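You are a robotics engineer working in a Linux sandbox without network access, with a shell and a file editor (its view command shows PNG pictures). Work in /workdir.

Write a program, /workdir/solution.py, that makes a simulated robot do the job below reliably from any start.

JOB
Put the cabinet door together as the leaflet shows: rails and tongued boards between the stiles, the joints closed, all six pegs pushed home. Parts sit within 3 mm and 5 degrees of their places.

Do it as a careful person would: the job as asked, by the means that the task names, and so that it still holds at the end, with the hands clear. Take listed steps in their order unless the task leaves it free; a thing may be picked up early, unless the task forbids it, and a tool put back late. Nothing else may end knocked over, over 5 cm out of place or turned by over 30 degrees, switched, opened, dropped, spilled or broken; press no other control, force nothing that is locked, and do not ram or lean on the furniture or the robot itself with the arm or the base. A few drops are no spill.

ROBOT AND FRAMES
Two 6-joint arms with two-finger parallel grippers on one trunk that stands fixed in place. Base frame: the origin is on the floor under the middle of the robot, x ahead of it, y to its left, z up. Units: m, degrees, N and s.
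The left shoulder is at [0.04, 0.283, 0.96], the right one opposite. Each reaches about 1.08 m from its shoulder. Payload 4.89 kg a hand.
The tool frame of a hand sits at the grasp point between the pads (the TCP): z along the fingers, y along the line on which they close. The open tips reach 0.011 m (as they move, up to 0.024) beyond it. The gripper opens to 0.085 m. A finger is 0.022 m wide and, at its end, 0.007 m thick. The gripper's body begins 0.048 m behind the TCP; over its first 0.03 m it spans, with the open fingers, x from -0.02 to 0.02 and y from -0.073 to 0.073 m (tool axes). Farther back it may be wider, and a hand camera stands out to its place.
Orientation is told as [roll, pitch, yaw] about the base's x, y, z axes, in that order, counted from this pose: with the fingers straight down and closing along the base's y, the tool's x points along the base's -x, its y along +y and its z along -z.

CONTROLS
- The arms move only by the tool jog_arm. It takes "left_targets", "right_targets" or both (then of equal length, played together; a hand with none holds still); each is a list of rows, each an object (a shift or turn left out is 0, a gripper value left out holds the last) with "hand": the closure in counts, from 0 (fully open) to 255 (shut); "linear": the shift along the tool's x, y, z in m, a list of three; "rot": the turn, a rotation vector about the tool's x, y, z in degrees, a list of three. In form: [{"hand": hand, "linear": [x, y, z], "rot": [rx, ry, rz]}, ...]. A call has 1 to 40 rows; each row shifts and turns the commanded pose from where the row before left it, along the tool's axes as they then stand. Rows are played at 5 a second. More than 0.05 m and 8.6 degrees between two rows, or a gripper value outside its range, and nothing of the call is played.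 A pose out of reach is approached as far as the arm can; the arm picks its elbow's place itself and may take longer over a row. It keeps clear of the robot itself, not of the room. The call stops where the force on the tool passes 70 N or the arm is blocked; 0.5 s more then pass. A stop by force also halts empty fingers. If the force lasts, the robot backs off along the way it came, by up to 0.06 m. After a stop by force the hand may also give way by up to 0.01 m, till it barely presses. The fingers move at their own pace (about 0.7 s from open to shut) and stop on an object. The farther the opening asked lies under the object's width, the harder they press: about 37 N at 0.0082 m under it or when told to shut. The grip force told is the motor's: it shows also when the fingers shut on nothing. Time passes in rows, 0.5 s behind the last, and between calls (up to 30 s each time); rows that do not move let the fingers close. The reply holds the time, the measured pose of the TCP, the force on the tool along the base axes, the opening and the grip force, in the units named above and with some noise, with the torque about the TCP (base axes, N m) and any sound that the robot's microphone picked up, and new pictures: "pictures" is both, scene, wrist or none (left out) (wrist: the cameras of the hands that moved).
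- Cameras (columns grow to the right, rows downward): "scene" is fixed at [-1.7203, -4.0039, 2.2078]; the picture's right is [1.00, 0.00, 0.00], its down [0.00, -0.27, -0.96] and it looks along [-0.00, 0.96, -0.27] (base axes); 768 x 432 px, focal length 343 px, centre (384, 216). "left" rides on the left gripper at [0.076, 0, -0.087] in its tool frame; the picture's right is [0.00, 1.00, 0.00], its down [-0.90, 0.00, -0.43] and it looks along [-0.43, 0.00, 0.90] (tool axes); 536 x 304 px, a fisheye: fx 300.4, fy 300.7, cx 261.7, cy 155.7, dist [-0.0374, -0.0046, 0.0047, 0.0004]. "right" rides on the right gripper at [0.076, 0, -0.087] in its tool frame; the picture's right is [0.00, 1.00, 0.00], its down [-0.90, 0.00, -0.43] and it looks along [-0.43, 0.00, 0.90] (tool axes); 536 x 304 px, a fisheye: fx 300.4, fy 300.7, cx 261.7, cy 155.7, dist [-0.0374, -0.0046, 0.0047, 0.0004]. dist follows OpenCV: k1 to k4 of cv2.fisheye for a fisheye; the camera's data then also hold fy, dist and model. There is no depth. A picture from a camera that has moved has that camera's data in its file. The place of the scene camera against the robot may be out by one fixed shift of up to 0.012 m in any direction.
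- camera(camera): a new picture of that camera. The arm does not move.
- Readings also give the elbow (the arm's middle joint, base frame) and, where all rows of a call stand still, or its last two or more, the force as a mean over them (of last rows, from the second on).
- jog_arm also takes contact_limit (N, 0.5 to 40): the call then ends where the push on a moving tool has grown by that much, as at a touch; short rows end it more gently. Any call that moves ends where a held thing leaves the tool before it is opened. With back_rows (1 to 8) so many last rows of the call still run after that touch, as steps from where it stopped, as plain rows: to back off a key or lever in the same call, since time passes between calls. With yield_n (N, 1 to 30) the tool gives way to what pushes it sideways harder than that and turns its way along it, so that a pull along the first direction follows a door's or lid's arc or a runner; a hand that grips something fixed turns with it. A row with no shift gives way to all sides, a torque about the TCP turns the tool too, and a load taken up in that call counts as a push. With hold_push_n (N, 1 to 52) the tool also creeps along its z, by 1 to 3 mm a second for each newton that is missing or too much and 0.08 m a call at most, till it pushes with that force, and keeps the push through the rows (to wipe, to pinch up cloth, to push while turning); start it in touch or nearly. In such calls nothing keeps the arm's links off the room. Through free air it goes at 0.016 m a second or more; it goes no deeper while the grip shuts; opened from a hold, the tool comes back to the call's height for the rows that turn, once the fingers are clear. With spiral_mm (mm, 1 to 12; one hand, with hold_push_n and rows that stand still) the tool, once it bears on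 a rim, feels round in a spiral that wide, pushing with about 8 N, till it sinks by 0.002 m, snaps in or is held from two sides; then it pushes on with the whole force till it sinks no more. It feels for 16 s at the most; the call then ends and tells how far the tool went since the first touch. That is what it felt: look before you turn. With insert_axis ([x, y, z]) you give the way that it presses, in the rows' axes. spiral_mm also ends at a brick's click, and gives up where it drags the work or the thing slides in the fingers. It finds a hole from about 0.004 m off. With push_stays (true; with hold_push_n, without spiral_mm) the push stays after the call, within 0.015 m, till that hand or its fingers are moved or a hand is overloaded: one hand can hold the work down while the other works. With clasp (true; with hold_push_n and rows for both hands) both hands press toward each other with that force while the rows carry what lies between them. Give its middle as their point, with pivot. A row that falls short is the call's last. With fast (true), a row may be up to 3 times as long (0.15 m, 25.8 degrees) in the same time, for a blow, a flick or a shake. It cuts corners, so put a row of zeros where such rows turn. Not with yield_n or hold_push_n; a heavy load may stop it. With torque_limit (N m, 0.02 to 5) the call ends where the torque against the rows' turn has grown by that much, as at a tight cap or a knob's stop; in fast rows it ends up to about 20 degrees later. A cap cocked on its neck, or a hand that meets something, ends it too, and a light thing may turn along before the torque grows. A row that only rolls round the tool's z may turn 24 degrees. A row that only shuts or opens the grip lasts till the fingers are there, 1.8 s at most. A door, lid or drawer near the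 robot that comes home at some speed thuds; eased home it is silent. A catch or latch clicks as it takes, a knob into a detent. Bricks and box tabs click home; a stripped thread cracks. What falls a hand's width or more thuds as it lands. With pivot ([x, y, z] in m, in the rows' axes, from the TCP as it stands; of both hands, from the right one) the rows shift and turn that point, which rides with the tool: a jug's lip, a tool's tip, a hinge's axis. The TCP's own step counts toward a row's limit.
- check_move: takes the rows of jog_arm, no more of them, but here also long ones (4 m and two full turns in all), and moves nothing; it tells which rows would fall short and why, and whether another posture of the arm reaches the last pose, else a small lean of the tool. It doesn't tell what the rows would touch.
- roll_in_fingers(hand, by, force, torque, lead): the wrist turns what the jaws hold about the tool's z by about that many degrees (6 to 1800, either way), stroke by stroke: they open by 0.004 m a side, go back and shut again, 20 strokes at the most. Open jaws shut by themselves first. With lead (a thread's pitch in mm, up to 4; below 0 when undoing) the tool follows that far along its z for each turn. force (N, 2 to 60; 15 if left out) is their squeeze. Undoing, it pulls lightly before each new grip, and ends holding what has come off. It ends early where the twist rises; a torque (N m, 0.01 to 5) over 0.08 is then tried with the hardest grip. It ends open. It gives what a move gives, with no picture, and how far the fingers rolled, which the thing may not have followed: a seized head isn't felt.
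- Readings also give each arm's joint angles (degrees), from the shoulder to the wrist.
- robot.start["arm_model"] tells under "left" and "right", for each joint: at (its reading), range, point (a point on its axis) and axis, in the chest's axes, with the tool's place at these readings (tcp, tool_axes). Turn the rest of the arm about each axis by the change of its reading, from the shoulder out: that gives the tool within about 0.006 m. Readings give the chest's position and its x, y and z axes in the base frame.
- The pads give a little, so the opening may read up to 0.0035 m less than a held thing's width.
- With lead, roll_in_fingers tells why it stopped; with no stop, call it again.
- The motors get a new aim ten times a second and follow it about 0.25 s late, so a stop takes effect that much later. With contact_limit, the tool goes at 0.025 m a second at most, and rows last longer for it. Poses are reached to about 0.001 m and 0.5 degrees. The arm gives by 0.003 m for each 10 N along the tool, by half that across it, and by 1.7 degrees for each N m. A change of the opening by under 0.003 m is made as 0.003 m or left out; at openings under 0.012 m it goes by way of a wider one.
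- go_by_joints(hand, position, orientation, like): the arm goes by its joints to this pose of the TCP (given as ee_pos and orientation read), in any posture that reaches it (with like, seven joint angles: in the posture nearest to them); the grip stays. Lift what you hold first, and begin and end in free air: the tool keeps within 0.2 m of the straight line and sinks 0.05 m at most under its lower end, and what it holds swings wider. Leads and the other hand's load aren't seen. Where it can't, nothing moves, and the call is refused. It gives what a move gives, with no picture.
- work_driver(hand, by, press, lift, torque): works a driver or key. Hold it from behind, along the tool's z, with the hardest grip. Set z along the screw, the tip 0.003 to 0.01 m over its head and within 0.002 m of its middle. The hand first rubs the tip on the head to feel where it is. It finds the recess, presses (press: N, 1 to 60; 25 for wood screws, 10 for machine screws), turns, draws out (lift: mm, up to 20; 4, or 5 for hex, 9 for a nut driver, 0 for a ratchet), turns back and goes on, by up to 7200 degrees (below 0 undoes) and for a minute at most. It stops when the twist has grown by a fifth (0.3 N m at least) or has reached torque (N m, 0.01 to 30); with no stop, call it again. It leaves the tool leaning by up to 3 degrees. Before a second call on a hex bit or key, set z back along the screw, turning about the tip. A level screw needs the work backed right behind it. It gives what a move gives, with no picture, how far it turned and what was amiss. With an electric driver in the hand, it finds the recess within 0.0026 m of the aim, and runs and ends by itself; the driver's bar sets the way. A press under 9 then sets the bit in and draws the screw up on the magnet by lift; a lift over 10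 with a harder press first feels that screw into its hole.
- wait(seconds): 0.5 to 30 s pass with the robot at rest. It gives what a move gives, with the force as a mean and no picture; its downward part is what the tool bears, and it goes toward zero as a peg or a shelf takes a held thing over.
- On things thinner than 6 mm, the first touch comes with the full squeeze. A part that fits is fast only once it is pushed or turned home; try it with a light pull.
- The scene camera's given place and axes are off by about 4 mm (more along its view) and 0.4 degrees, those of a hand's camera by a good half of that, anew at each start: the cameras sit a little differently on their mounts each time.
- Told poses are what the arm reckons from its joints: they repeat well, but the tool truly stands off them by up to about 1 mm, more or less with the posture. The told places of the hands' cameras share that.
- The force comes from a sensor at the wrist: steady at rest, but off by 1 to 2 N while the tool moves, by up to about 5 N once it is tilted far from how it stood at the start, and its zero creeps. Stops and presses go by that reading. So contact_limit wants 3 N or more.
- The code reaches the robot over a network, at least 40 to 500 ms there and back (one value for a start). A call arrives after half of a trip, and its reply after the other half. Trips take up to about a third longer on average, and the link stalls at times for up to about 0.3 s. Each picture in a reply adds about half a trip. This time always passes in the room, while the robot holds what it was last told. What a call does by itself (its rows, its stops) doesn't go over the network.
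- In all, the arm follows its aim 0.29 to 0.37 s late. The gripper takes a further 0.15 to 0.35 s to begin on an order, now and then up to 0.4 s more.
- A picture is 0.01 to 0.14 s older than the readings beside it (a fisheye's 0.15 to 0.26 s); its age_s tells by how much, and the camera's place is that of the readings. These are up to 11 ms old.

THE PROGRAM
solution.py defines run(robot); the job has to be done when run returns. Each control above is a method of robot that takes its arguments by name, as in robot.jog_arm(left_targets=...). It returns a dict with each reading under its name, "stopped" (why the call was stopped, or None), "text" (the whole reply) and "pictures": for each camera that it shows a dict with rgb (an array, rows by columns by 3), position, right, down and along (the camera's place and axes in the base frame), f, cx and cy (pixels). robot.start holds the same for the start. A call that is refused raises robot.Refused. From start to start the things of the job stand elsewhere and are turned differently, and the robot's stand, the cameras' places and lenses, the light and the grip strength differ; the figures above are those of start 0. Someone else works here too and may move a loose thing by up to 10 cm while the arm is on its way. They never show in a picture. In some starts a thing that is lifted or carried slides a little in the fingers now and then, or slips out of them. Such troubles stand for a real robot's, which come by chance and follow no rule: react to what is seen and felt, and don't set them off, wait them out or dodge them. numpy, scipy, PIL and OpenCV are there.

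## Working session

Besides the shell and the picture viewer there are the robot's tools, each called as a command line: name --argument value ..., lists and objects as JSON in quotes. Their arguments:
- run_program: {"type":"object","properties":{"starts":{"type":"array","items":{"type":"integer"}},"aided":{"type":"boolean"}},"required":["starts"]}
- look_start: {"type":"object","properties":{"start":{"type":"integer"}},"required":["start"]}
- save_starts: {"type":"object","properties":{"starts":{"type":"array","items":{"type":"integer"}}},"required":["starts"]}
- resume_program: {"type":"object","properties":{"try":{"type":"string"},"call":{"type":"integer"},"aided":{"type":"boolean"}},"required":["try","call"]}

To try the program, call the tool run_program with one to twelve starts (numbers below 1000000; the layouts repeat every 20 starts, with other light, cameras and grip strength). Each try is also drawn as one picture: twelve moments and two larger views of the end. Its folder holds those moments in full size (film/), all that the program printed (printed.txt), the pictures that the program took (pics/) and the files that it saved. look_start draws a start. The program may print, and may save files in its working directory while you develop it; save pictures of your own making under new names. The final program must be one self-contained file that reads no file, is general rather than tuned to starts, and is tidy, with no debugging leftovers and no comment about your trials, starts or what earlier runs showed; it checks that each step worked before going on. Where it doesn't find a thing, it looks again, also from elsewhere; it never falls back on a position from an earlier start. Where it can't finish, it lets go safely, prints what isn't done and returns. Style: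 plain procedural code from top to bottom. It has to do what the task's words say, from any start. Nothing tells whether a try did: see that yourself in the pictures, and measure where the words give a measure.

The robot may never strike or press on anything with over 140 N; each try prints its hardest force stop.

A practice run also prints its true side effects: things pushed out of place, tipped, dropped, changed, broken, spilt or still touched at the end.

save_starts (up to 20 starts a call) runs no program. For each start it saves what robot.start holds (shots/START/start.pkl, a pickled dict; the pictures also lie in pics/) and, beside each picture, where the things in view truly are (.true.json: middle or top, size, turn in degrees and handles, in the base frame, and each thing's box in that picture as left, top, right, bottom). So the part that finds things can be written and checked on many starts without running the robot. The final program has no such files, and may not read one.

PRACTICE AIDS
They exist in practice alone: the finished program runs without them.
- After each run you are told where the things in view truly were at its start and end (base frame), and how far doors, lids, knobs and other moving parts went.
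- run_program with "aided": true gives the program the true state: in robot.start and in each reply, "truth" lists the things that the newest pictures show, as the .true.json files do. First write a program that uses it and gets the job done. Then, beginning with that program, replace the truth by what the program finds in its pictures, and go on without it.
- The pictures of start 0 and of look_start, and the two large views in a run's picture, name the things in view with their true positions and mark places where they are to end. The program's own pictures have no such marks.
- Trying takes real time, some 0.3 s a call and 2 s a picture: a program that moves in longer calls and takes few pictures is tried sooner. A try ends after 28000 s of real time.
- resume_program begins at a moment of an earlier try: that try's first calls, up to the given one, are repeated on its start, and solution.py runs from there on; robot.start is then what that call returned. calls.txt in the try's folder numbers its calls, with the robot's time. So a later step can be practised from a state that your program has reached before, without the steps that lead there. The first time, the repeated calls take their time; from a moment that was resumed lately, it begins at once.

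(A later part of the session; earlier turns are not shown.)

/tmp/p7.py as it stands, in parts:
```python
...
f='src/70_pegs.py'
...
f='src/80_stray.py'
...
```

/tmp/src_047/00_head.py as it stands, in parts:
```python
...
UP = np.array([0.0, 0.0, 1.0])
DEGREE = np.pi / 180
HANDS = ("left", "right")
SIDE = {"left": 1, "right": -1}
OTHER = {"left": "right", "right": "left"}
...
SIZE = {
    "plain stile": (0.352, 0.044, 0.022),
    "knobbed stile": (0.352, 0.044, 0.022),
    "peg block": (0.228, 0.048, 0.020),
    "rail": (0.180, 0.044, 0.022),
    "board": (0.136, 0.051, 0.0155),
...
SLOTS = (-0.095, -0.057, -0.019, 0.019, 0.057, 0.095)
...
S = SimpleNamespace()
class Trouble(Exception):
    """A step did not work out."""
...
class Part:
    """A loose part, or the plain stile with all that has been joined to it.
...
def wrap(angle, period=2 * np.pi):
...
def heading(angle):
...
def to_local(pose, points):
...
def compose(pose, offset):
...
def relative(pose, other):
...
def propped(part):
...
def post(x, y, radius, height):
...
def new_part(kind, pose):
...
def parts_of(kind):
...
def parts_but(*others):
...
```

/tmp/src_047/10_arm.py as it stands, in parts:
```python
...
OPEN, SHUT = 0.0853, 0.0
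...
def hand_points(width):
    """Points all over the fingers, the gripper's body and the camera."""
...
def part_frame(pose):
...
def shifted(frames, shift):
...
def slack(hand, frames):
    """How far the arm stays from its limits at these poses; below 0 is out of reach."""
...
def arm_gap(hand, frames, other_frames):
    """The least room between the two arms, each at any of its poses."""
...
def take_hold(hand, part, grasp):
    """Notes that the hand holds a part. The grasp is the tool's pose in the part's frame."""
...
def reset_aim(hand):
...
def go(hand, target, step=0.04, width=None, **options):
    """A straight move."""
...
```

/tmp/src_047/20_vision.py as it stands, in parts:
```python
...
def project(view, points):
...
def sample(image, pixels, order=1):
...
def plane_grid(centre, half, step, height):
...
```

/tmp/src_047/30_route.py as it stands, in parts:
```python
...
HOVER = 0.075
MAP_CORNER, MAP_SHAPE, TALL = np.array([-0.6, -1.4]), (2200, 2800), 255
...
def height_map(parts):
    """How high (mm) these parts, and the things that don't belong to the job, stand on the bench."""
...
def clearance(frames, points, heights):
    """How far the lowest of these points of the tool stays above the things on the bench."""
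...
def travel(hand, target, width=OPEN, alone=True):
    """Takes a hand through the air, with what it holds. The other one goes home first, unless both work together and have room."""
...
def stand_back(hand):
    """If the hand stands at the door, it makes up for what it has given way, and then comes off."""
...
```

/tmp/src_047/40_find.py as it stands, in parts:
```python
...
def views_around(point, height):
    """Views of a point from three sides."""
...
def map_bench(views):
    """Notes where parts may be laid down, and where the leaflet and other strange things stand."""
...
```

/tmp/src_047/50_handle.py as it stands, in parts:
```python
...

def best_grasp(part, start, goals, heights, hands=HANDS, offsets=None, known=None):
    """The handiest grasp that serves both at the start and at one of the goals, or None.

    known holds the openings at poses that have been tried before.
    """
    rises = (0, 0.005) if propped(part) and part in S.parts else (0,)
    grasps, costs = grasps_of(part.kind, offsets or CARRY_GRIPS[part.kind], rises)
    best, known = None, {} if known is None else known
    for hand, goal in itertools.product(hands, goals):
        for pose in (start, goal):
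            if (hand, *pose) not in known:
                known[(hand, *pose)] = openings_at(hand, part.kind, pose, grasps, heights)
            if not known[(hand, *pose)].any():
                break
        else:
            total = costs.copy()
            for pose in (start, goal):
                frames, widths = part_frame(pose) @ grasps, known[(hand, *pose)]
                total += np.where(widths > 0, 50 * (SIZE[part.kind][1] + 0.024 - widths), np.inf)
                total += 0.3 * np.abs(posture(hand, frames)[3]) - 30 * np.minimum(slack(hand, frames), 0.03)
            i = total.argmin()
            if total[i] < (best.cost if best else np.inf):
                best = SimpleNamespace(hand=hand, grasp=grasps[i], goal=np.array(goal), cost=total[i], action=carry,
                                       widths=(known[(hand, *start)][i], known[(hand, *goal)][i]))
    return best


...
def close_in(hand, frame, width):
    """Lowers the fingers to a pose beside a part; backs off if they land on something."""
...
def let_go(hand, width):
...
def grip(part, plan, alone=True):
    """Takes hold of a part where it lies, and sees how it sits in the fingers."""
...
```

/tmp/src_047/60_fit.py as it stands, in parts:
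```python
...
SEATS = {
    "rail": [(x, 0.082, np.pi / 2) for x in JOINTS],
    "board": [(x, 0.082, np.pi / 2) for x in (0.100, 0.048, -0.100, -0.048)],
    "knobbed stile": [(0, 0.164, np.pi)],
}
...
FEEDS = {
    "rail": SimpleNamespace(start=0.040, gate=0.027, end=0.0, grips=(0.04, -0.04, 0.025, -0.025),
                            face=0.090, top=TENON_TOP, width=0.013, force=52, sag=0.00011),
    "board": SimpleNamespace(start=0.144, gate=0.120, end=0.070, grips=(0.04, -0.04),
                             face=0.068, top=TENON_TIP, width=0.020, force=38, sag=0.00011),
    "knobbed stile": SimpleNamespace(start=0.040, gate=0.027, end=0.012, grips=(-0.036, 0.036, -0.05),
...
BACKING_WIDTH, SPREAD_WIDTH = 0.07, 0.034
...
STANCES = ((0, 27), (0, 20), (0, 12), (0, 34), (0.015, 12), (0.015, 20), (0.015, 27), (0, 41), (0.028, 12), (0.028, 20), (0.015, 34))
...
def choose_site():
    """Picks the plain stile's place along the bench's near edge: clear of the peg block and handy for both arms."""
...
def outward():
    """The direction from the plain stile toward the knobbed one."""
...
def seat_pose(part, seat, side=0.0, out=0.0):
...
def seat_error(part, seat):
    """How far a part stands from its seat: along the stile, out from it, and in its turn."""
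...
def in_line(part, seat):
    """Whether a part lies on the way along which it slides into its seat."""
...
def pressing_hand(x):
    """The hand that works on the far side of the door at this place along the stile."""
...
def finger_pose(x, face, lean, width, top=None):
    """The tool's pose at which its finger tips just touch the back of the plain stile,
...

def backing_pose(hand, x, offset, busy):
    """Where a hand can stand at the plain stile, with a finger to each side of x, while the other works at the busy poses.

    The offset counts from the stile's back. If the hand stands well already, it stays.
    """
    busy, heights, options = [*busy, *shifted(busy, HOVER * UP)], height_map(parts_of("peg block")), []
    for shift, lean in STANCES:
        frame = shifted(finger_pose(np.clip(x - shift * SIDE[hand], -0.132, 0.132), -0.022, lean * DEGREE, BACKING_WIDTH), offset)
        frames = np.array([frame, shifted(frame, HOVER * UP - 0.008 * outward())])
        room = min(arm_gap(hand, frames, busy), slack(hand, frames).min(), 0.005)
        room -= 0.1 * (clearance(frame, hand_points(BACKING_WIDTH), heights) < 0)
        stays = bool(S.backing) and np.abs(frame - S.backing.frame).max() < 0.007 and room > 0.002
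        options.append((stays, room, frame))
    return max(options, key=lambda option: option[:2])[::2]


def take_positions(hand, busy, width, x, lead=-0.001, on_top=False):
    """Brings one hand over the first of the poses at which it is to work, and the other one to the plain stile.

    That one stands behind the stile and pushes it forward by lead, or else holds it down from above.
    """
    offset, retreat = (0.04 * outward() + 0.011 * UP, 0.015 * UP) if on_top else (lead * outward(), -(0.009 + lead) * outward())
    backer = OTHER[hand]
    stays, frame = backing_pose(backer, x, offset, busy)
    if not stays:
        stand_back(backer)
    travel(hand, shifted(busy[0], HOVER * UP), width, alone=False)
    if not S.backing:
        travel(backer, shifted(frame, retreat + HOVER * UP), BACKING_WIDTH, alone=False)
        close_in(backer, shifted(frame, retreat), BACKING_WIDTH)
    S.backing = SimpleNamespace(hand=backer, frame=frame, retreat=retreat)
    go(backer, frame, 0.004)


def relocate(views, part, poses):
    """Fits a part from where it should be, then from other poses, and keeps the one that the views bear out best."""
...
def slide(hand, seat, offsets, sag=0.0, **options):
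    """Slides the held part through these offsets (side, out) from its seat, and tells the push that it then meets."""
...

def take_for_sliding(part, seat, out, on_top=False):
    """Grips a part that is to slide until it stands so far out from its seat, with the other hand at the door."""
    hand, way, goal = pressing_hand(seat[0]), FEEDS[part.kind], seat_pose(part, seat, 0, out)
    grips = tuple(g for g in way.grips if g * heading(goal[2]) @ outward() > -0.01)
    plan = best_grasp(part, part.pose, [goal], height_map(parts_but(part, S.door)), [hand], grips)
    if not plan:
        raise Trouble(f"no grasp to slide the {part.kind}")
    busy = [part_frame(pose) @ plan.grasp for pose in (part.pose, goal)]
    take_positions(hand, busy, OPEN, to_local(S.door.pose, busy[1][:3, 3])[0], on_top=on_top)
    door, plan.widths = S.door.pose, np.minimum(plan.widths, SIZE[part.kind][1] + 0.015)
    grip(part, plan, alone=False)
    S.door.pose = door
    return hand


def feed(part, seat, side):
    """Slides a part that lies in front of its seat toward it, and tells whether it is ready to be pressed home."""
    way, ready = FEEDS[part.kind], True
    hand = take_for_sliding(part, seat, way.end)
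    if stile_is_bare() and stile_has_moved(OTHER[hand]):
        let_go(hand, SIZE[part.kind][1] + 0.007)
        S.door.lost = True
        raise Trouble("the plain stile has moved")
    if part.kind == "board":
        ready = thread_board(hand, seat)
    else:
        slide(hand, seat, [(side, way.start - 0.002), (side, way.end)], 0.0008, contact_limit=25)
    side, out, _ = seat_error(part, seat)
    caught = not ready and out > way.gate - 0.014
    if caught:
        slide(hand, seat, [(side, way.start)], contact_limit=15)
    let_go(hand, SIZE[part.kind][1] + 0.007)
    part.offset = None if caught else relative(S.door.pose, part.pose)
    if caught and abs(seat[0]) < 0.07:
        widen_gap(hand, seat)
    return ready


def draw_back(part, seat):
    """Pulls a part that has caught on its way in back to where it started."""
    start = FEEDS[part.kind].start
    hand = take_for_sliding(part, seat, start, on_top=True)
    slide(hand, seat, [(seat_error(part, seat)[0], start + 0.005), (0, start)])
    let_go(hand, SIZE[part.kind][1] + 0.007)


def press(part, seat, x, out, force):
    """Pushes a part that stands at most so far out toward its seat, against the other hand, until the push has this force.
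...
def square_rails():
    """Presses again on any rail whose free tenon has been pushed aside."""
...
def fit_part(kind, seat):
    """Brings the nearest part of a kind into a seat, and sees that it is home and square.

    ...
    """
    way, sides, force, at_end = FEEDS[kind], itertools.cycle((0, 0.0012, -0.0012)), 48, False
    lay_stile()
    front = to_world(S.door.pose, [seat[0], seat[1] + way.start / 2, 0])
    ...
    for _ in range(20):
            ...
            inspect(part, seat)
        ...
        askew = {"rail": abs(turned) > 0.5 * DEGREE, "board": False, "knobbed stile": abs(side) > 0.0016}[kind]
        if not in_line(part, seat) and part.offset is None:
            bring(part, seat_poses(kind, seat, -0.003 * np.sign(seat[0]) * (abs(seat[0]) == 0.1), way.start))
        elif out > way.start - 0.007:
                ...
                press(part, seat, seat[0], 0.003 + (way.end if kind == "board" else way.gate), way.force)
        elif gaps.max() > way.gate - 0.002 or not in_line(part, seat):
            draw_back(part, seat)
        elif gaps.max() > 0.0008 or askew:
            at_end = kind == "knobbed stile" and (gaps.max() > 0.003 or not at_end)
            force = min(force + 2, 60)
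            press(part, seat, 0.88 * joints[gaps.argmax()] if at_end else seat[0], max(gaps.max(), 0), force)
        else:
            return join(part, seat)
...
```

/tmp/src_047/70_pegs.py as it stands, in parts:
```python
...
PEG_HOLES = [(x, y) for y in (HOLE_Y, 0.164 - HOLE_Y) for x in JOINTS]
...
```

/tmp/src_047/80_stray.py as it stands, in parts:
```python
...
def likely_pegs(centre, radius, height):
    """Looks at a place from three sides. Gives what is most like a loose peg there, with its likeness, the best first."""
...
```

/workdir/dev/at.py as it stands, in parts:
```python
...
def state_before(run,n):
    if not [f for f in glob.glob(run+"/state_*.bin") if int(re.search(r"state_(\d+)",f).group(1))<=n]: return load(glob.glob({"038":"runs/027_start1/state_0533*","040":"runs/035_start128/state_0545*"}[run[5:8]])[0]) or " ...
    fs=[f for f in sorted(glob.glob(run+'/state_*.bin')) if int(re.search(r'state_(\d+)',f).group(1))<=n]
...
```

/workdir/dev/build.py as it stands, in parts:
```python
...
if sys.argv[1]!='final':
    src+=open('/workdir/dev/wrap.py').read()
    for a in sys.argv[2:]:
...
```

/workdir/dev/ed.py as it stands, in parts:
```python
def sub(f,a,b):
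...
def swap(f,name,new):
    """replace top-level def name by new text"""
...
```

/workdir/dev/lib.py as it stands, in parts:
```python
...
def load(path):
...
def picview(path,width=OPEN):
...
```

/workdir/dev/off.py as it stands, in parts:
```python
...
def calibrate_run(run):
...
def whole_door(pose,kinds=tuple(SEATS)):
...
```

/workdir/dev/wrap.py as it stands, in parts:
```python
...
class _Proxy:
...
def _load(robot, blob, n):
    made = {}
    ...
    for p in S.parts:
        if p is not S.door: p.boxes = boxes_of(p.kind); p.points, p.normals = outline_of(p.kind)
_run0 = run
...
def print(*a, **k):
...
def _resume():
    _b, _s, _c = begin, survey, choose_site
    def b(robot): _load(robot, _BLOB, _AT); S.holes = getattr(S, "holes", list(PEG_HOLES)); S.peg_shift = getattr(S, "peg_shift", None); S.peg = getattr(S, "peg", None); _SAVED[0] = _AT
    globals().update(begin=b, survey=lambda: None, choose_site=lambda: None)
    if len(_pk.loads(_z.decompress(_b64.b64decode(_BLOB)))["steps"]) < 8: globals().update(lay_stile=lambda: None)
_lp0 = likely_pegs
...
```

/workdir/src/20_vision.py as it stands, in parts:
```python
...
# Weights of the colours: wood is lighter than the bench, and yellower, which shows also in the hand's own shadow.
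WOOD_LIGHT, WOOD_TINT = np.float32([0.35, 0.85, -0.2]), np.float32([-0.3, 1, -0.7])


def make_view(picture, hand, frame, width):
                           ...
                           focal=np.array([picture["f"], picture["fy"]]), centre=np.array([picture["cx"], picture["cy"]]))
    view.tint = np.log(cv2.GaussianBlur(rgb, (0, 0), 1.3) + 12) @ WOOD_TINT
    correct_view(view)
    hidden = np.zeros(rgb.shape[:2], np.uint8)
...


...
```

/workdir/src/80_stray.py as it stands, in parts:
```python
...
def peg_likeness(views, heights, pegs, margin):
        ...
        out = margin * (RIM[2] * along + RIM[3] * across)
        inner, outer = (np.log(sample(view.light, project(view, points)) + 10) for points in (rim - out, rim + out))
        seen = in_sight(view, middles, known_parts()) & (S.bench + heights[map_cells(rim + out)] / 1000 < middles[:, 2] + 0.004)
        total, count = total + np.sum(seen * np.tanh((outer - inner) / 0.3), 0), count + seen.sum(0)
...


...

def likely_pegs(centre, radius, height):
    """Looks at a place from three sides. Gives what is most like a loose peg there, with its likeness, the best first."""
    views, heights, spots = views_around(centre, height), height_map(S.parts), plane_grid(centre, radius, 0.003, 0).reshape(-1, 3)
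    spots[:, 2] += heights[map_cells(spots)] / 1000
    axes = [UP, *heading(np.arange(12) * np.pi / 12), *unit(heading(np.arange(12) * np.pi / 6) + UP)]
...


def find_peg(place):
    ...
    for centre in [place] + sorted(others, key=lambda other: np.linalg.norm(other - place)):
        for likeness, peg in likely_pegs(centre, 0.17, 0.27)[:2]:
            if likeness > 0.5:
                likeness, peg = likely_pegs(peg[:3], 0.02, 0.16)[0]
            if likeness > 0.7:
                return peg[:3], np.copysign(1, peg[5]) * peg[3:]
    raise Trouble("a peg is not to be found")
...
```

```bash
cd /workdir && ls runs/041_start128 runs/040_start128 | grep -v pics | head -20; sed -i 's#run\[5:8\]#run.split("/")[-1][:3]#; s#"040":"runs/035_start128/state_0545\*"#"040":"runs/035_start128/state_0545*","041":"runs/035_start128/state_0545*"#' dev/at.py; python3 /tmp/mk.py && { (OMP_NUM_THREADS=1 python3 /tmp/pv.py 0 0.3 0 > /tmp/o1; OMP_NUM_THREADS=1 python3 /tmp/pv.py 3 0.3 1 > /tmp/o3) & (OMP_NUM_THREADS=1 python3 /tmp/pv.py 3 0.3 0 v > /tmp/o2;  OMP_NUM_THREADS=1 python3 /tmp/pv.py 5 0.4 0 > /tmp/o4) ; wait; cat /tmp/o[1-4]; }
```

```text
runs/040_start128:
calls.txt
film
film.png
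log.txt
printed.txt
solution.py
state_0569_set_peg_-0.148.bin
state_0662_set_peg_0.0.bin
state_0827_set_peg_0.148.bin

runs/041_start128:
calls.txt
film
film.png
log.txt
printed.txt
solution.py
state_0569_set_peg_-0.148.bin
state_0662_set_peg_0.0.bin
?
40
['0', '0.3', '0'] 0.17 true 0.69 0.74 0.77 0.83 0.84 0.84 0.86 0.92 0.92 0.95 0.95 0.97 0.97 | false 0.79 0.76 0.72 0.70 0.69 0.66 0.65 0.65
['0', '0.3', '0'] 0.02 true 0.55 0.65 0.66 0.73 0.87 0.89 0.91 0.95 0.96 0.97 0.98 0.99 0.99 | false 0.68 0.66 0.64 0.63 0.63 0.61 0.60 0.60
209_587 0.17 0.96 0.69 (0.803, -0.054, 0.773) 0.7
209_593 0.02 0.86 0.65 (0.766, 0.115, 0.76) 2.8
209_600 0.02 0.00 0.64 (0.8, -0.049, 0.763) 157.5
209_607 0.17 0.93 0.65 (0.8, -0.047, 0.763) 2.0
209_613 0.02 0.87 0.78 (0.775, 0.115, 0.759) 2.0
209_627 0.17 0.00 0.68 (1.084, 0.166, 0.759) 76.2
209_646 0.17 0.00 0.62 (0.691, -0.091, 0.774) 217.5
209_652 0.02 0.00 0.64 (0.8, -0.071, 0.763) 180.1
209_664 0.17 0.00 0.73 (0.844, -0.187, 0.761) 212.9
209_683 0.17 0.00 0.64 (0.689, 0.214, 0.772) 90.4
209_689 0.02 0.00 0.61 (0.69, 0.245, 0.775) 95.8
209_695 0.02 0.00 0.60 (0.695, 0.208, 0.773) 73.7
209_708 0.17 0.00 0.42 (0.598, -0.319, 0.755) 442.5
209_714 0.02 0.00 0.38 (0.793, -0.298, 0.756) 422.5
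209_733 0.17 0.92 0.61 (0.792, 0.041, 0.78) 2.0
209_739 0.02 0.68 0.61 (0.76, 0.115, 0.761) 2.8
128_563 0.17 0.96 0.63 (0.89, 0.116, 0.775) 1.1
128_569 0.02 0.98 0.62 (0.89, 0.271, 0.757) 1.1
128_646 0.17 0.97 0.73 (0.758, 0.152, 0.781) 0.3
128_652 0.02 0.99 0.61 (0.886, 0.247, 0.756) 0.5
128_714 0.17 0.98 0.62 (0.82, -0.211, 0.758) 0.3
128_720 0.02 0.99 0.53 (0.758, -0.312, 0.746) 0.8
128_785 0.17 0.91 0.64 (0.744, -0.03, 0.762) 1.6
128_791 0.02 0.95 0.63 (0.752, -0.218, 0.758) 0.8
128_807 0.17 0.97 0.64 (0.788, -0.197, 0.756) 0.7
128_813 0.02 0.99 0.46 (0.751, -0.3, 0.741) 1.1
128_898 0.17 0.96 0.68 (0.748, -0.305, 0.756) 1.6
128_904 0.02 0.99 0.49 (0.742, -0.326, 0.754) 0.9
128_982 0.17 0.97 0.59 (0.769, 0.295, 0.76) 0.7
128_988 0.02 0.98 0.57 (0.894, 0.267, 0.755) 0.9
128_1076 0.17 1.00 0.62 (0.837, -0.006, 0.761) 0.5
128_1082 0.02 1.00 0.68 (0.824, 0.104, 0.778) 0.6
100_742 0.17 0.00 0.78 (0.671, 0.262, 0.782) 7.3
100_748 0.02 0.00 0.66 (0.682, 0.195, 0.779) 10.5
100_765 0.17 0.98 0.65 (0.67, -0.212, 0.777) 0.9
100_771 0.02 0.99 0.45 (0.691, -0.326, 0.743) 2.6
100_813 0.17 0.00 0.87 (0.642, 0.13, 0.763) 15.4
100_819 0.02 0.48 0.59 (0.679, 0.234, 0.779) 3.8
100_836 0.17 0.98 0.65 (0.671, -0.212, 0.777) 1.0
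100_842 0.02 0.99 0.46 (0.691, -0.327, 0.743) 2.7
['3', '0.3', '0'] 0.17 true 0.91 0.92 0.93 0.96 0.96 0.96 0.97 0.97 0.97 0.98 0.98 0.98 1.00 | false 0.87 0.78 0.73 0.73 0.69 0.68 0.68 0.65
['3', '0.3', '0'] 0.02 true 0.48 0.68 0.86 0.87 0.95 0.98 0.98 0.99 0.99 0.99 0.99 0.99 0.99 1.00 | false 0.78 0.68 0.66 0.65 0.64 0.64 0.63 0.62
['3', '0.3', '1'] 0.17 true 0.98 0.98 0.99 1.00 1.00 1.00 1.00 1.00 1.00 1.00 1.00 1.00 1.00 | false 0.91 0.84 0.84 0.83 0.80 0.80 0.78 0.78
['3', '0.3', '1'] 0.02 true 0.74 0.90 0.92 0.99 1.00 1.00 1.00 1.00 1.00 1.00 1.00 1.00 1.00 | false 0.76 0.75 0.75 0.75 0.73 0.70 0.69 0.67
['5', '0.4', '0'] 0.17 true 0.91 0.92 0.93 0.95 0.95 0.95 0.95 0.96 0.96 0.96 0.97 0.97 0.99 | false 0.87 0.77 0.72 0.72 0.71 0.71 0.67 0.65
['5', '0.4', '0'] 0.02 true 0.37 0.69 0.89 0.89 0.97 0.97 0.98 0.98 0.98 0.98 0.98 0.99 0.99 0.99 | false 0.77 0.66 0.66 0.64 0.64 0.64 0.62 0.61
```

```bash
cd /workdir && cat dev/ed.py && python3 - <<'E'
exec(open('/workdir/dev/ed.py').read())
sub('20_vision','''    view.tint = np.log(cv2.GaussianBlur(rgb, (0, 0), 1.3) + 12) @ WOOD_TINT
''','''    colours = np.log(cv2.GaussianBlur(rgb, (0, 0), 1.3) + 12)
    view.tint, view.pallor = colours @ WOOD_TINT, np.log(view.light + 10) - colours @ PEG_TINT
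''')
sub('20_vision','''WOOD_LIGHT, WOOD_TINT = np.float32([0.35, 0.85, -0.2]), np.float32([-0.3, 1, -0.7])
''','''# A peg is darker than both, and redder.
WOOD_LIGHT, WOOD_TINT, PEG_TINT = np.float32([[0.35, 0.85, -0.2], [-0.3, 1, -0.7], [4, -4, 0]])
''')
sub('80_stray','''        inner, outer = (np.log(sample(view.light, project(view, points)) + 10) for points in (rim - out, rim + out))
''','''        inner, outer = (sample(view.pallor, project(view, points)) for points in (rim - out, rim + out))
''')
sub('80_stray','''def likely_pegs(centre, radius, height):
    """Looks at a place from three sides. Gives what is most like a loose peg there, with its likeness, the best first."""
    views, heights, spots = views_around(centre, height), height_map(S.parts), plane_grid(centre, radius, 0.003, 0).reshape(-1, 3)
''','''def likely_pegs(views, centre, radius):
    """What is most like a loose peg around a place, with its likeness, the best first."""
    heights, spots = height_map(S.parts), plane_grid(centre, radius, 0.003, 0).reshape(-1, 3)
''')
sub('80_stray','''        for likeness, peg in likely_pegs(centre, 0.17, 0.27)[:2]:
            if likeness > 0.5:
                likeness, peg = likely_pegs(peg[:3], 0.02, 0.16)[0]
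            if likeness > 0.7:
''','''        views = views_around(centre, 0.27)
        for likeness, peg in likely_pegs(views, centre, 0.17)[:2]:
            if likeness > 0.65:
                likeness, peg = likely_pegs(views + views_around(peg[:3], 0.16), peg[:3], 0.02)[0]
            if likeness > 0.74:
''')
E
cat > /tmp/pv2.py <<'E'
exec(open('/workdir/dev/off.py').read())
for i,(name,vs,S.mount,ps,S.bench,ce,r,ts) in enumerate(pickle.load(open('/tmp/pegcases.pk','rb'))):
    S.parts=[Part(**p) for p in ps]; S.obstacles=np.zeros(MAP_SHAPE,np.uint8); views=[picview(v) for v in vs]
    if r>0.1: wide=views; continue
    o=likely_pegs(wide+views,ce,r); d=[np.linalg.norm(p[:3]-ts[0]) for l,p in o]
    t=max([l for (l,p),x in zip(o,d) if x<0.005]+[0]); f=max([(l,tuple(p[:3].round(3).tolist())) for (l,p),x in zip(o,d) if x>0.014]+[(0,())])
    print(name,'%.2f %.2f'%(t,f[0]),f[1],'err',((o[0][1][:3]-ts[0])*1000).round(1),o[0][1][3:].round(2))
E
python3 /tmp/pv2.py
```

```text
def sub(f,a,b):
    f='/workdir/'+f; s=open(f).read(); assert s.count(a)==1,(f,a,s.count(a)); open(f,'w').write(s.replace(a,b))
def swap(f,name,new):
    """replace top-level def name by new text"""
    import re
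    f='/workdir/'+f; s=open(f).read()
    m=re.search(r'^(@[^\n]*\n)?def '+name+r'\(.*?(?=^\S|\Z)',s,re.S|re.M) if False else None
    lines=s.split('\n'); i=next(k for k,l in enumerate(lines) if l.startswith('def '+name+'(')); j=i+1
    while j<len(lines) and (lines[j]=='' or lines[j][0] in ' )'): j+=1
    lines[i:j]=(new.strip('\n').split('\n')+['','']) if new.strip() else []
    if j>=len(s.split('\n')) and new.strip(): lines.append('')
    open(f,'w').write('\n'.join(lines))Traceback (most recent call last):
  File "<stdin>", line 2, in <module>
  File "<string>", line 2, in sub
FileNotFoundError: [Errno 2] No such file or directory: '/workdir/20_vision'
Traceback (most recent call last):
  File "/tmp/pv2.py", line 5, in <module>
    o=likely_pegs(wide+views,ce,r); d=[np.linalg.norm(p[:3]-ts[0]) for l,p in o]
  File "all", line 1853, in likely_pegs
  File "all", line 828, in views_around
  File "all", line 818, in views_of
  File "all", line 806, in viewpoint
  File "all", line 806, in <lambda>
ValueError: operands could not be broadcast together with shapes (6,) (3,) 
```

```bash
cd /workdir && python3 - <<'E'
exec(open('/workdir/dev/ed.py').read())
sub('src/20_vision.py','''    view.tint = np.log(cv2.GaussianBlur(rgb, (0, 0), 1.3) + 12) @ WOOD_TINT
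''','''    colours = np.log(cv2.GaussianBlur(rgb, (0, 0), 1.3) + 12)
    view.tint, view.pallor = colours @ WOOD_TINT, np.log(view.light + 10) - colours @ PEG_TINT
''')
sub('src/20_vision.py','''WOOD_LIGHT, WOOD_TINT = np.float32([0.35, 0.85, -0.2]), np.float32([-0.3, 1, -0.7])
''','''# A peg is darker than both, and redder.
WOOD_LIGHT, WOOD_TINT, PEG_TINT = np.float32([[0.35, 0.85, -0.2], [-0.3, 1, -0.7], [4, -4, 0]])
''')
sub('src/80_stray.py','''        inner, outer = (np.log(sample(view.light, project(view, points)) + 10) for points in (rim - out, rim + out))
''','''        inner, outer = (sample(view.pallor, project(view, points)) for points in (rim - out, rim + out))
''')
sub('src/80_stray.py','''def likely_pegs(centre, radius, height):
    """Looks at a place from three sides. Gives what is most like a loose peg there, with its likeness, the best first."""
    views, heights, spots = views_around(centre, height), height_map(S.parts), plane_grid(centre, radius, 0.003, 0).reshape(-1, 3)
''','''def likely_pegs(views, centre, radius):
    """What is most like a loose peg around a place, with its likeness, the best first."""
    heights, spots = height_map(S.parts), plane_grid(centre, radius, 0.003, 0).reshape(-1, 3)
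''')
sub('src/80_stray.py','''        for likeness, peg in likely_pegs(centre, 0.17, 0.27)[:2]:
            if likeness > 0.5:
                likeness, peg = likely_pegs(peg[:3], 0.02, 0.16)[0]
            if likeness > 0.7:
''','''        views = views_around(centre, 0.27)
        for likeness, peg in likely_pegs(views, centre, 0.17)[:2]:
            if likeness > 0.65:
                likeness, peg = likely_pegs(views + views_around(peg[:3], 0.16), peg[:3], 0.02)[0]
            if likeness > 0.74:
''')
sub('dev/wrap.py','''def likely_pegs(centre, radius, height):
    o = _lp0(centre, radius, height)''','''def likely_pegs(views, centre, radius):
    o = _lp0(views, centre, radius)''')
E
python3 /tmp/pv2.py
```

```text
209_593 0.90 0.51 (0.774, 0.115, 0.75) err [ 1.1  0.6 -2.3] [ 0.77  0.64 -0.01]
209_600 0.00 0.63 (0.801, -0.048, 0.763) err [  28.9 -182.3   17.5] [-0.66  0.76  0.01]
209_613 0.89 0.67 (0.787, 0.111, 0.756) err [ 1.  -0.4 -2.1] [0.76 0.64 0.02]
209_652 0.00 0.54 (0.801, -0.05, 0.763) err [  28.6 -183.5   17.7] [-0.68  0.74 -0.01]
209_689 0.00 0.52 (0.69, 0.245, 0.774) err [-82.4 111.2  29. ] [-0.14  0.06  0.99]
209_695 0.00 0.55 (0.694, 0.176, 0.771) err [-78.4  42.4  25.9] [-0.47  0.51  0.72]
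209_714 0.00 0.30 (0.792, -0.293, 0.741) err [  20.3 -427.3   -4.3] [-0.19  0.98 -0.01]
209_739 0.75 0.64 (0.775, 0.112, 0.753) err [-0.6 -0.3  0.7] [ 0.76  0.64 -0.15]
128_569 0.98 0.62 (0.89, 0.271, 0.758) err [-0.8 -0.6 -0.6] [ 0.18  0.98 -0.08]
128_652 0.98 0.63 (0.889, 0.264, 0.757) err [-0.2 -0.1 -0.3] [ 0.19  0.98 -0.05]
128_720 0.98 0.49 (0.752, -0.3, 0.742) err [0.  0.3 0.4] [-0.02 -0.01  1.  ]
128_791 0.95 0.64 (0.756, -0.189, 0.752) err [-0.2  0.7 -1.5] [0.01 1.   0.02]
128_813 0.98 0.46 (0.751, -0.3, 0.743) err [-0.5  0.3  0.5] [-0.02 -0.    1.  ]
128_904 0.98 0.67 (0.748, -0.322, 0.757) err [ 0.1  0.2 -1.4] [ 0.    1.   -0.06]
128_988 0.98 0.56 (0.894, 0.267, 0.755) err [-0.5  0.2 -0.4] [ 0.36  0.93 -0.06]
128_1082 1.00 0.56 (0.812, 0.109, 0.763) err [-0.5  0.1  0. ] [-0.21  0.94  0.26]
100_748 0.00 0.65 (0.682, 0.196, 0.779) err [ 1.1 12.   1.1] [ 0.15  0.98 -0.13]
100_771 0.99 0.41 (0.697, -0.325, 0.746) err [0.2 0.6 1.5] [-0.02 -0.01  1.  ]
100_819 0.00 0.70 (0.673, 0.249, 0.774) err [ 1.6 13.4 -1.3] [ 0.12  0.99 -0.07]
100_842 0.99 0.43 (0.691, -0.327, 0.744) err [0.2 0.4 1.7] [-0.02 -0.01  1.  ]
```

```bash
cd /workdir && python3 - <<'E'
exec(open('/workdir/dev/ed.py').read())
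sub('src/80_stray.py','likeness > 0.74','likeness > 0.72')
sub('src/50_handle.py','''def best_grasp(part, start, goals, heights, hands=HANDS, offsets=None, known=None):
    """The handiest grasp that serves both at the start and at one of the goals, or None.

    known holds the openings at poses that have been tried before.
    """
    rises = (0, 0.005) if propped(part) and part in S.parts else (0,)
''','''def best_grasp(part, start, goals, heights, hands=HANDS, offsets=None, rise=0.0, known=None):
    """The handiest grasp that serves both at the start and at one of the goals, or None.

    rise sets the finger tips higher than usual. known holds the openings at poses that have been tried before.
    """
    rises = (0, 0.005) if propped(part) and part in S.parts else (rise,)
''')
swap('src/60_fit.py','take_for_sliding','''
def take_for_sliding(part, seat, out, hold=None, rise=0.0):
    """Grips a part that is to slide until it stands so far out from its seat.

    The other hand stands behind the door, or holds it down at a place along the stile.
    The gripping hand's close views don't overrule how part and door have been measured against each other.
    """
    hand, way, goal = pressing_hand(seat[0]), FEEDS[part.kind], seat_pose(part, seat, 0, out)
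    grips = tuple(g for g in way.grips if g * heading(goal[2]) @ outward() > -0.01)
    plan = best_grasp(part, part.pose, [goal], height_map(parts_but(part, S.door)), [hand], grips, rise)
    if not plan:
        raise Trouble(f"no grasp to slide the {part.kind}")
    busy = [part_frame(pose) @ plan.grasp for pose in (part.pose, goal)]
    x = to_local(S.door.pose, busy[1][:3, 3])[0] if hold is None else hold
    take_positions(hand, busy, OPEN, x, on_top=hold is not None)
    door, before, plan.widths = S.door.pose, part.pose, np.minimum(plan.widths, SIZE[part.kind][1] + 0.015)
    grip(part, plan, alone=False)
    S.door.pose, lengthwise = door, relative(before, part.pose)[0]
    if abs(lengthwise) < 0.004:
        take_hold(hand, part, shifted(S.held[hand].grasp, [lengthwise, 0, 0]))
    return hand
''')
swap('src/60_fit.py','draw_back','''
def draw_back(part, seat, x):
    """Pulls back a part that has caught on its way in, while the other hand holds the door down at the joint x.

    The knobbed stile is taken above the boards, and drawn so far that the rails can be set square again.
    """
    closing = part.kind == "knobbed stile"
    out = FEEDS[part.kind].start + 0.05 * closing
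    hand = take_for_sliding(part, seat, out, x, 0.012 * closing)
    slide(hand, seat, [(seat_error(part, seat)[0], out + 0.005), (0, out)])
    let_go(hand, SIZE[part.kind][1] + 0.007)
    if closing:
        square_rails()
''')
sub('src/60_fit.py','''    way, sides, force, at_end = FEEDS[kind], itertools.cycle((0, 0.0012, -0.0012)), 48, False
''','''    way, sides, presses, at_end = FEEDS[kind], itertools.cycle((0, 0.0012, -0.0012)), 0, False
''')
sub('src/60_fit.py','''        if not in_line(part, seat) and part.offset is None:
''','''        jammed = kind != "board" and presses >= 4 and gaps.max() > 0.01
        if not in_line(part, seat) and part.offset is None:
''')
sub('src/60_fit.py','''        elif gaps.max() > way.gate - 0.002 or not in_line(part, seat):
            draw_back(part, seat)
''','''        elif gaps.max() > way.gate - 0.002 or not in_line(part, seat) or jammed:
            draw_back(part, seat, joints[gaps.argmin()])
            presses = 0
''')
sub('src/60_fit.py','''            force = min(force + 2, 60)
            press(part, seat, 0.88 * joints[gaps.argmax()] if at_end else seat[0], max(gaps.max(), 0), force)
''','''            presses += 1
            press(part, seat, 0.88 * joints[gaps.argmax()] if at_end else seat[0], max(gaps.max(), 0), min(48 + 2 * presses, 60))
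''')
E
cat >> dev/off.py <<'E'
def full_state(run):
    P=calibrate_run(run); views=[picview(P[c]) for c in list(P)[:8]]
    S.ahead=0.0; S.middle=np.array([0.82,np.mean([p.pose[1] for p in S.parts[:2]]),0.74]); map_bench(views); choose_site()
    S.aim,S.doubt,S.held,S.backing={}, {}, {h:None for h in HANDS}, None
    S.steps=[(k,s) for k in SEATS for s in SEATS[k]]; S.slots,S.holes,S.peg,S.peg_shift=list(SLOTS),list(PEG_HOLES),None,None
    S.reading={}; return P
def save_state(path):
    ids={}
    def enc(v):
        if isinstance(v,Part): return ("__part__",ids.setdefault(id(v),len(ids)),dict(vars(v)))
        if type(v) is list: return [enc(x) for x in v]
        return v
    open(path,'wb').write(zlib.compress(pickle.dumps({k:enc(v) for k,v in vars(S).items()})))
E
python3 - <<'E'
exec(open('/workdir/dev/off.py').read())
P=full_state('047_start202'); print(S.site,S.ahead)
for c,pose,off in ((507,[0.6475,-0.1215,-91.7584],(0.002,0.0409,-0.11)),(539,[0.6471,-0.1221,-91.7557],(0.0028,0.0248,-1.95))):
    whole_door(np.array(pose)*[1,1,DEGREE],('rail','board')); S.steps=S.steps[-1:]
    S.parts.append(new_part('knobbed stile',compose(S.door.pose,np.array(off)*[1,1,DEGREE]+SEATS['knobbed stile'][0])))
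    save_state('/workdir/runs/047_start202/state_%04d_x.bin'%c)
P=full_state('047_start209'); whole_door((0.653,-0.0615,-1.5596)); S.steps=[]
for h in PEG_HOLES[:4]: S.door.boxes.append(post(*h,0.006,0.039))
S.holes=S.holes[4:]; b=parts_of('peg block')[0]; print(b.pose); S.slots=[SLOTS[-1] if abs(wrap(b.pose[2]-1.7))<1 else SLOTS[0]]
b.boxes=b.boxes[:1]+[post(S.slots[0],0,0.006,0.046)]; S.peg=new_part('peg',(0.78,0.03,0))
save_state('/workdir/runs/047_start209/state_0584_x.bin')
E
python3 - <<'E'
exec(open('/workdir/dev/ed.py').read())
sub('dev/wrap.py','''_SAVED[0] = _AT
''','''_SAVED[0] = _AT; S.aim or (setattr(S, "reading", robot.start), [reset_aim(h) for h in HANDS])
''')
sub('dev/wrap.py','''        if p is not S.door: p.boxes''','''        if p is not S.door and p.kind != "peg block": p.boxes''')
E
cat > dev/e10.py <<'E'
_as0 = assemble
def assemble():
    S.holes = []
    _as0()
E
python3 dev/build.py dev dev/e10.py runs/047_start202/state_0539_x.bin
```

```text
[ 0.6494 -0.1201 -1.5708] 0.0
[0.6884 0.2622 1.6894]
2208 lines
```

resume_program --try "047_start202" --call 539 --aided true

```text
start 202: the program ran to its end; ended at 1303 s after 69 calls; force stops 0; side effects: none; picture: runs/048_start202/film.png
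truly, at the start (base frame, m): plain door stile middle [0.873, -0.094, 0.751], turned -108.0 degrees; knobbed door stile middle [0.704, -0.134, 0.764], turned -92.0 degrees; door rail middle [0.868, 0.127, 0.751], turned -91.0 degrees; door rail middle [0.944, 0.201, 0.751], turned -91.0 degrees; door rail middle [0.838, 0.318, 0.751], turned 55.0 degrees; tongued board middle [0.741, -0.358, 0.749], turned -91.0 degrees; tongued board middle [0.728, -0.44, 0.749], turned -101.0 degrees; tongued board middle [0.923, -0.324, 0.749], turned -93.0 degrees; tongued board middle [0.978, -0.467, 0.749], turned -126.0 degrees; door peg middle [0.691, 0.291, 0.768], turned -84.0 degrees; door peg middle [0.695, 0.254, 0.768], turned -84.0 degrees; door peg middle [0.699, 0.216, 0.768], turned -84.0 degrees; door peg middle [0.703, 0.178, 0.768], turned -84.0 degrees; door peg middle [0.707, 0.14, 0.768], turned -84.0 degrees; door peg middle [0.71, 0.102, 0.768], turned -84.0 degrees; peg block middle [0.701, 0.197, 0.75], turned -84.0 degrees
truly, at the end (base frame, m): plain door stile middle [0.714, -0.13, 0.751], turned 91.0 degrees; knobbed door stile middle [0.903, -0.13, 0.764], turned 89.0 degrees; door rail middle [0.794, 0.02, 0.751], turned -89.0 degrees; door rail middle [0.796, -0.129, 0.751], turned -89.0 degrees; door rail middle [0.798, -0.277, 0.751], turned 91.0 degrees; tongued board middle [0.798, -0.229, 0.749], turned -90.0 degrees; tongued board middle [0.795, -0.028, 0.749], turned -89.0 degrees; tongued board middle [0.796, -0.177, 0.749], turned 91.0 degrees; tongued board middle [0.795, -0.081, 0.749], turned -89.0 degrees; door peg middle [0.691, 0.291, 0.768], turned -84.0 degrees; door peg middle [0.695, 0.254, 0.768], turned -84.0 degrees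; door peg middle [0.699, 0.216, 0.768], turned -84.0 degrees; door peg middle [0.703, 0.178, 0.768], turned -84.0 degrees; door peg middle [0.707, 0.14, 0.768], turned -84.0 degrees; door peg middle [0.71, 0.102, 0.768], turned -84.0 degrees; peg block middle [0.701, 0.197, 0.75], turned -84.0 degrees
Stopped: no grasp to slide the knobbed stile. Not fitted: 1 x knobbed stile
calls 608 real 116
```

```bash
cd /workdir && head -42 runs/048_start202/log.txt | cut -c1-210
```

```text
540 t=1184 inspect>views_of>travel>follow R 4  [0.7411, -0.1245, 0.8926] [0.1, 0.0, 0.0] F [-0.1, -0.8, -0.6] w 0.0848   
541 fit_part>inspect>views_of>take_view camera right
     match relocate plain stile [0.647, -0.1223, -91.6891] 0.99 0.68 (0.3 0.0 0.3)
     tenons -0.8/0.4 0.2/0.1 0.6/0.1 door [ 2.1 -2.3 -1.7]
     match relocate knobbed stile [0.8357, -0.1307, 86.3778] 1.00 0.51 (-0.8 0.3 0.4)
     match update peg block [0.7004, 0.1962, 95.8354] 1.00 0.43 (0.7 -0.7 -0.2)
     seat_error fit_part knobbed stile 0 side 2.8 out 24.5 turn -1.92
542 t=1189 take_for_sliding>take_positions>travel>follow R 16  [0.8335, -0.1663, 0.8528] [0.2, 0.1, 86.4] F [-0.3, -1.0, -0.7] w 0.0848   
543 t=1193 take_positions>travel>park>follow R 15  [0.479, -0.3689, 0.9997] [-0.1, -0.2, -0.1] F [0.3, -0.9, -0.6] w 0.0848   
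544 t=1198 take_for_sliding>take_positions>travel>follow L 20  [0.6465, -0.2433, 0.8633] [-0.2, -11.8, -1.9] F [-0.3, 0.0, -0.8] w 0.0704   
545 t=1199 take_for_sliding>take_positions>close_in>set_fingers L 1  [0.6466, -0.2433, 0.8635] [-0.2, -11.8, -1.9] F [-0.4, 0.2, -0.7] w 0.0704   
546 t=1203 draw_back>take_for_sliding>take_positions>close_in L 16 {'contact_limit': 7} [0.6482, -0.2421, 0.7884] [-0.2, -12.3, -1.4] F [-0.7, 0.3, -0.3] w 0.0704   
547 t=1205 fit_part>draw_back>take_for_sliding>take_positions L 4  [0.6484, -0.242, 0.7789] [0.0, -12.0, -1.4] F [1.2, -1.0, 3.1] w 0.074   
548 t=1206 travel>park>way_to>stand_back L 10  [0.648, -0.2427, 0.7813] [0.0, -12.1, -1.5] F [-2.1, -0.1, 2.7] w 0.0661   ['stopped in row 1 (left hand): the held thing left the tool; the commanded pose is now 
549 t=1210 park>way_to>stand_back>resume L 10  [0.6483, -0.2425, 0.8616] [0.1, -12.0, -1.5] F [-0.1, 0.4, -0.7] w 0.07   
550 t=1214 hover_over>travel>park>follow L 19  [0.479, 0.3695, 0.9988] [0.0, -0.1, 0.3] F [0.4, 1.1, -1.0] w 0.0848   
551 t=1219 grip>hover_over>travel>follow R 16  [0.8337, -0.1663, 0.8524] [0.2, 0.0, 86.5] F [0.4, -1.1, -0.8] w 0.0848   
552 grip>hover_over>look_here>take_view camera right
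     match update knobbed stile [0.8358, -0.1303, 86.2827] 0.97 0.46 (-0.3 0.2 0.3)
     match update plain stile [0.6472, -0.1221, -91.7412] 0.99 0.44 (0.1 0.2 0.3)
553 t=1221 grip>grip>close_in>set_fingers R 1  [0.8336, -0.1663, 0.8524] [0.2, 0.0, 86.5] F [0.0, -1.5, -0.9] w 0.0589   
554 t=1225 take_for_sliding>grip>grip>close_in R 15 {'contact_limit': 7} [0.8333, -0.1663, 0.7774] [-0.3, 0.1, 86.5] F [0.4, -1.0, 0.0] w 0.0589   
555 t=1227 take_for_sliding>grip>grip>set_fingers R 1  [0.8333, -0.1663, 0.7776] [-0.3, 0.1, 86.5] F [-0.4, -0.8, 0.4] w 0.0439 g36  
556 take_for_sliding>grip>grip>take_view camera right
     match grip knobbed stile [0.8357, -0.1302, 86.255] 1.00 0.18 (-0.2 0.3 0.3)
     grip knobbed stile right in tool mm [0.2 0.  0. ] deg [ 0.3   0.1  -0.25]
557 t=1232 attempt>fit_part>draw_back>slide R 21  [0.9018, -0.1659, 0.7771] [-0.8, 0.3, 88.8] F [3.4, -2.0, -0.5] w 0.0439 g37  
558 t=1234 fit_part>draw_back>let_go>set_fingers R 1  [0.9012, -0.1658, 0.7774] [-0.3, 0.2, 88.8] F [0.2, -1.3, -0.3] w 0.0504   
559 t=1236 attempt>fit_part>draw_back>let_go R 4  [0.9004, -0.1658, 0.852] [-0.4, 0.2, 88.8] F [-0.1, -0.8, -1.8] w 0.0504   
560 t=1240 square_rails>views_of>travel>follow R 16  [0.7346, -0.1246, 0.8918] [0.1, 0.0, 0.1] F [0.3, -1.3, -0.8] w 0.0851   
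561 draw_back>square_rails>views_of>take_view camera right
     relocate weak plain stile 0.01 (-8.8 -66.6 -2.7)
  !! TROUBLE fit_part>draw_back>square_rails>relocate_door the door is not where it was
562 t=1242 attempt>views_of>travel>follow R 5  [0.7293, -0.1251, 0.9529] [0.1, 0.0, 0.1] F [0.2, -1.0, -1.4] w 0.0851   
563 attempt>attempt>views_of>take_view camera right
     match update peg block [0.7005, 0.1963, 95.8274] 1.00 0.67 (0.7 -0.6 -0.2)
     match update knobbed stile [0.9026, -0.1305, 88.8347] 1.00 0.46 (-0.5 0.4 -0.2)
564 t=1245 find_lost>views_of>travel>follow R 6  [0.6373, -0.1223, 0.9725] [0.1, 0.0, 0.1] F [0.6, -0.4, -1.0] w 0.0851   
565 attempt>find_lost>views_of>take_view camera right
     match update peg block [0.7004, 0.196, 95.839] 1.00 0.79 (1.0 -0.7 -0.2)
     match update knobbed stile [0.9026, -0.131, 88.9056] 1.00 0.69 (-1.0 0.4 -0.1)
     match search plain stile [0.7141, -0.1308, -89.1365] 1.00 0.65 (0.8 0.1 -0.1)
```

```bash
cd /workdir && for f in runs/03[05]_*/log.txt runs/04[3-6]_*/log.txt; do awk '/tenons/{t=$2" "$3" "$4} /seat_error fit_part knobbed/ && $9>35 && $9<45 && $7<5 && $7>-5 {s=t" side "$7; g=1; next} g&&/grip knobbed stile (left|right)/{s=s" grip "$8" "$9} g&&/seat_error fit_part knobbed/{print s" -> "$7,$9,$11; g=0}' $f; done | sed 's#/[-0-9.]*##g'
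```

```text
-0.2 0.1 0.1 side 0.1 grip [0.4 0.5 -> 0.0 14.8 -0.19
-0.1 -0.2 0.4 side 0.6 grip [ 0.7 -> 0.2 -0.1 -0.13
0.6 0.1 -0.2 side 0.4 grip [-0.4 -0.4 -> 0.5 0.2 -0.19
-0.1 0.9 -0.3 side -1.1 grip [ 0.1 -> 0.3 -0.4 -0.14
0.3 0.1 -0.1 side -0.2 grip [ 0.4 -> 0.3 -0.3 -0.07
0.2 0.1 -0.2 side -0.7 grip [ 0.3 -> -1.0 19.5 -0.59
0.2 -0.0 0.1 side -0.3 grip [ 0.9 -> -0.0 -0.1 -0.02
-0.1 0.1 0.0 side -0.1 grip [ 1.1 -> 0.3 -0.3 -0.07
-0.3 0.5 -0.3 side 0.7 grip [ 0.6 -> 0.2 -0.5 -0.07
0.1 -0.0 0.1 side 1.0 grip [ 0.3 -> 0.3 0.2 0.01
0.1 0.2 -0.2 side 0.6 grip [-0.6 -0.5 -> 0.4 -0.3 -0.04
-0.3 0.2 -0.3 side -1.1 grip [ 0.4 -> -0.3 -0.5 0.05
-0.2 0.7 -0.4 side -1.1 grip [ 0.4 -> 0.2 -0.5 -0.12
-1.2 0.6 0.0 side 0.9 grip [ 0.7 -> -0.2 -0.2 -0.04
-0.3 0.4 -0.2 side 1.2 grip [ 0.3 -> 0.2 -0.4 -0.05
-0.6 0.4 -0.0 side -0.9 grip [ 0.8 -> -2.7 17.1 0.79
-0.3 0.2 0.2 side 0.4 grip [-0.2 0.1 -> 0.2 -0.1 0.06
0.4 0.2 -0.5 side -0.2 grip [ 0. -> 0.3 -0.4 -0.15
-0.1 0.5 -0.3 side -2.6 grip [ 0.4 -> 0.5 -0.5 -0.13
-0.1 0.3 -0.0 side -0.4 grip [ 0.4 -> 0.5 0.0 -0.03
-0.8 0.1 0.6 side 0.1 grip [ 1.3 -> 0.4 0.0 -0.09
```

```bash
cd /workdir && python3 - <<'E'
exec(open('/workdir/dev/ed.py').read())
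swap('src/60_fit.py','backing_pose','''
def backing_pose(hand, x, offset, spread, busy):
    """Where a hand with its fingers so far spread can stand at x along the plain stile, while the other works at the busy poses.

    The offset counts from the stile's back. If the hand stands well already, it stays.
    """
    busy, heights, options = [*busy, *shifted(busy, HOVER * UP)], height_map(parts_of("peg block")), []
    for shift, lean in STANCES:
        frame = shifted(finger_pose(np.clip(x - shift * SIDE[hand], -0.132, 0.132), -0.022, lean * DEGREE, spread), offset)
        frames = np.array([frame, shifted(frame, HOVER * UP - 0.008 * outward())])
        room = min(arm_gap(hand, frames, busy), slack(hand, frames).min(), 0.005)
        room -= 0.1 * (clearance(frame, hand_points(spread), heights) < 0)
        stays = bool(S.backing) and np.abs(frame - S.backing.frame).max() < 0.007 and room > 0.002
        options.append((stays, room, frame))
    return max(options, key=lambda option: option[:2])[::2]
''')
swap('src/60_fit.py','take_positions','''
def take_positions(hand, busy, width, x, lead=-0.001, on_top=False):
    """Brings one hand over the first of the poses at which it is to work, and the other one to the plain stile.

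    That one stands behind the stile and pushes it forward by lead, or else holds it down with its fingers shut.
    """
    backer, offset, retreat, spread = OTHER[hand], lead * outward(), -(0.009 + lead) * outward(), BACKING_WIDTH
    if on_top:
        offset, retreat, spread = 0.036 * outward() + 0.011 * UP, 0.015 * UP, SHUT
    stays, frame = backing_pose(backer, x, offset, spread, busy)
    if not stays:
        stand_back(backer)
    travel(hand, shifted(busy[0], HOVER * UP), width, alone=False)
    if not S.backing:
        travel(backer, shifted(frame, retreat + HOVER * UP), spread, alone=False)
        close_in(backer, shifted(frame, retreat), spread)
    S.backing = SimpleNamespace(hand=backer, frame=frame, retreat=retreat)
    go(backer, frame, 0.004)
''')
swap('src/60_fit.py','take_for_sliding','''
def take_for_sliding(hand, part, seat, out, hold=None, rise=0.0):
    """Grips a part that is to slide until it stands so far out from its seat.

    The other hand stands behind the door, or holds it down at a place along the stile.
    The gripping hand's close views don't overrule how part and door have been measured against each other.
    """
    goal = seat_pose(part, seat, 0, out)
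    grips = tuple(g for g in FEEDS[part.kind].grips if g * heading(goal[2]) @ outward() > -0.01)
    plan = best_grasp(part, part.pose, [goal], height_map(parts_but(part, S.door)), [hand], grips, rise)
    if not plan:
        raise Trouble(f"no grasp to slide the {part.kind}")
    busy = [part_frame(pose) @ plan.grasp for pose in (part.pose, goal)]
    x = to_local(S.door.pose, busy[1][:3, 3])[0] if hold is None else hold
    take_positions(hand, busy, OPEN, x, on_top=hold is not None)
    door, before, plan.widths = S.door.pose, part.pose, np.minimum(plan.widths, SIZE[part.kind][1] + 0.015)
    grip(part, plan, alone=False)
    S.door.pose, lengthwise = door, relative(before, part.pose)[0]
    if abs(lengthwise) < 0.004:
        take_hold(hand, part, shifted(S.held[hand].grasp, [lengthwise, 0, 0]))
''')
sub('src/60_fit.py','''    way, ready = FEEDS[part.kind], True
    hand = take_for_sliding(part, seat, way.end)
''','''    hand, way, ready = pressing_hand(seat[0]), FEEDS[part.kind], True
    take_for_sliding(hand, part, seat, way.end)
''')
sub('src/60_fit.py','''    out = FEEDS[part.kind].start + 0.05 * closing
    hand = take_for_sliding(part, seat, out, x, 0.012 * closing)
''','''    hand, out = pressing_hand(-x if closing else x), FEEDS[part.kind].start + 0.05 * closing
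    take_for_sliding(hand, part, seat, out, x, 0.012 * closing)
''')
E
python3 dev/build.py dev dev/e10.py runs/047_start202/state_0539_x.bin
```

```text
2208 lines
```

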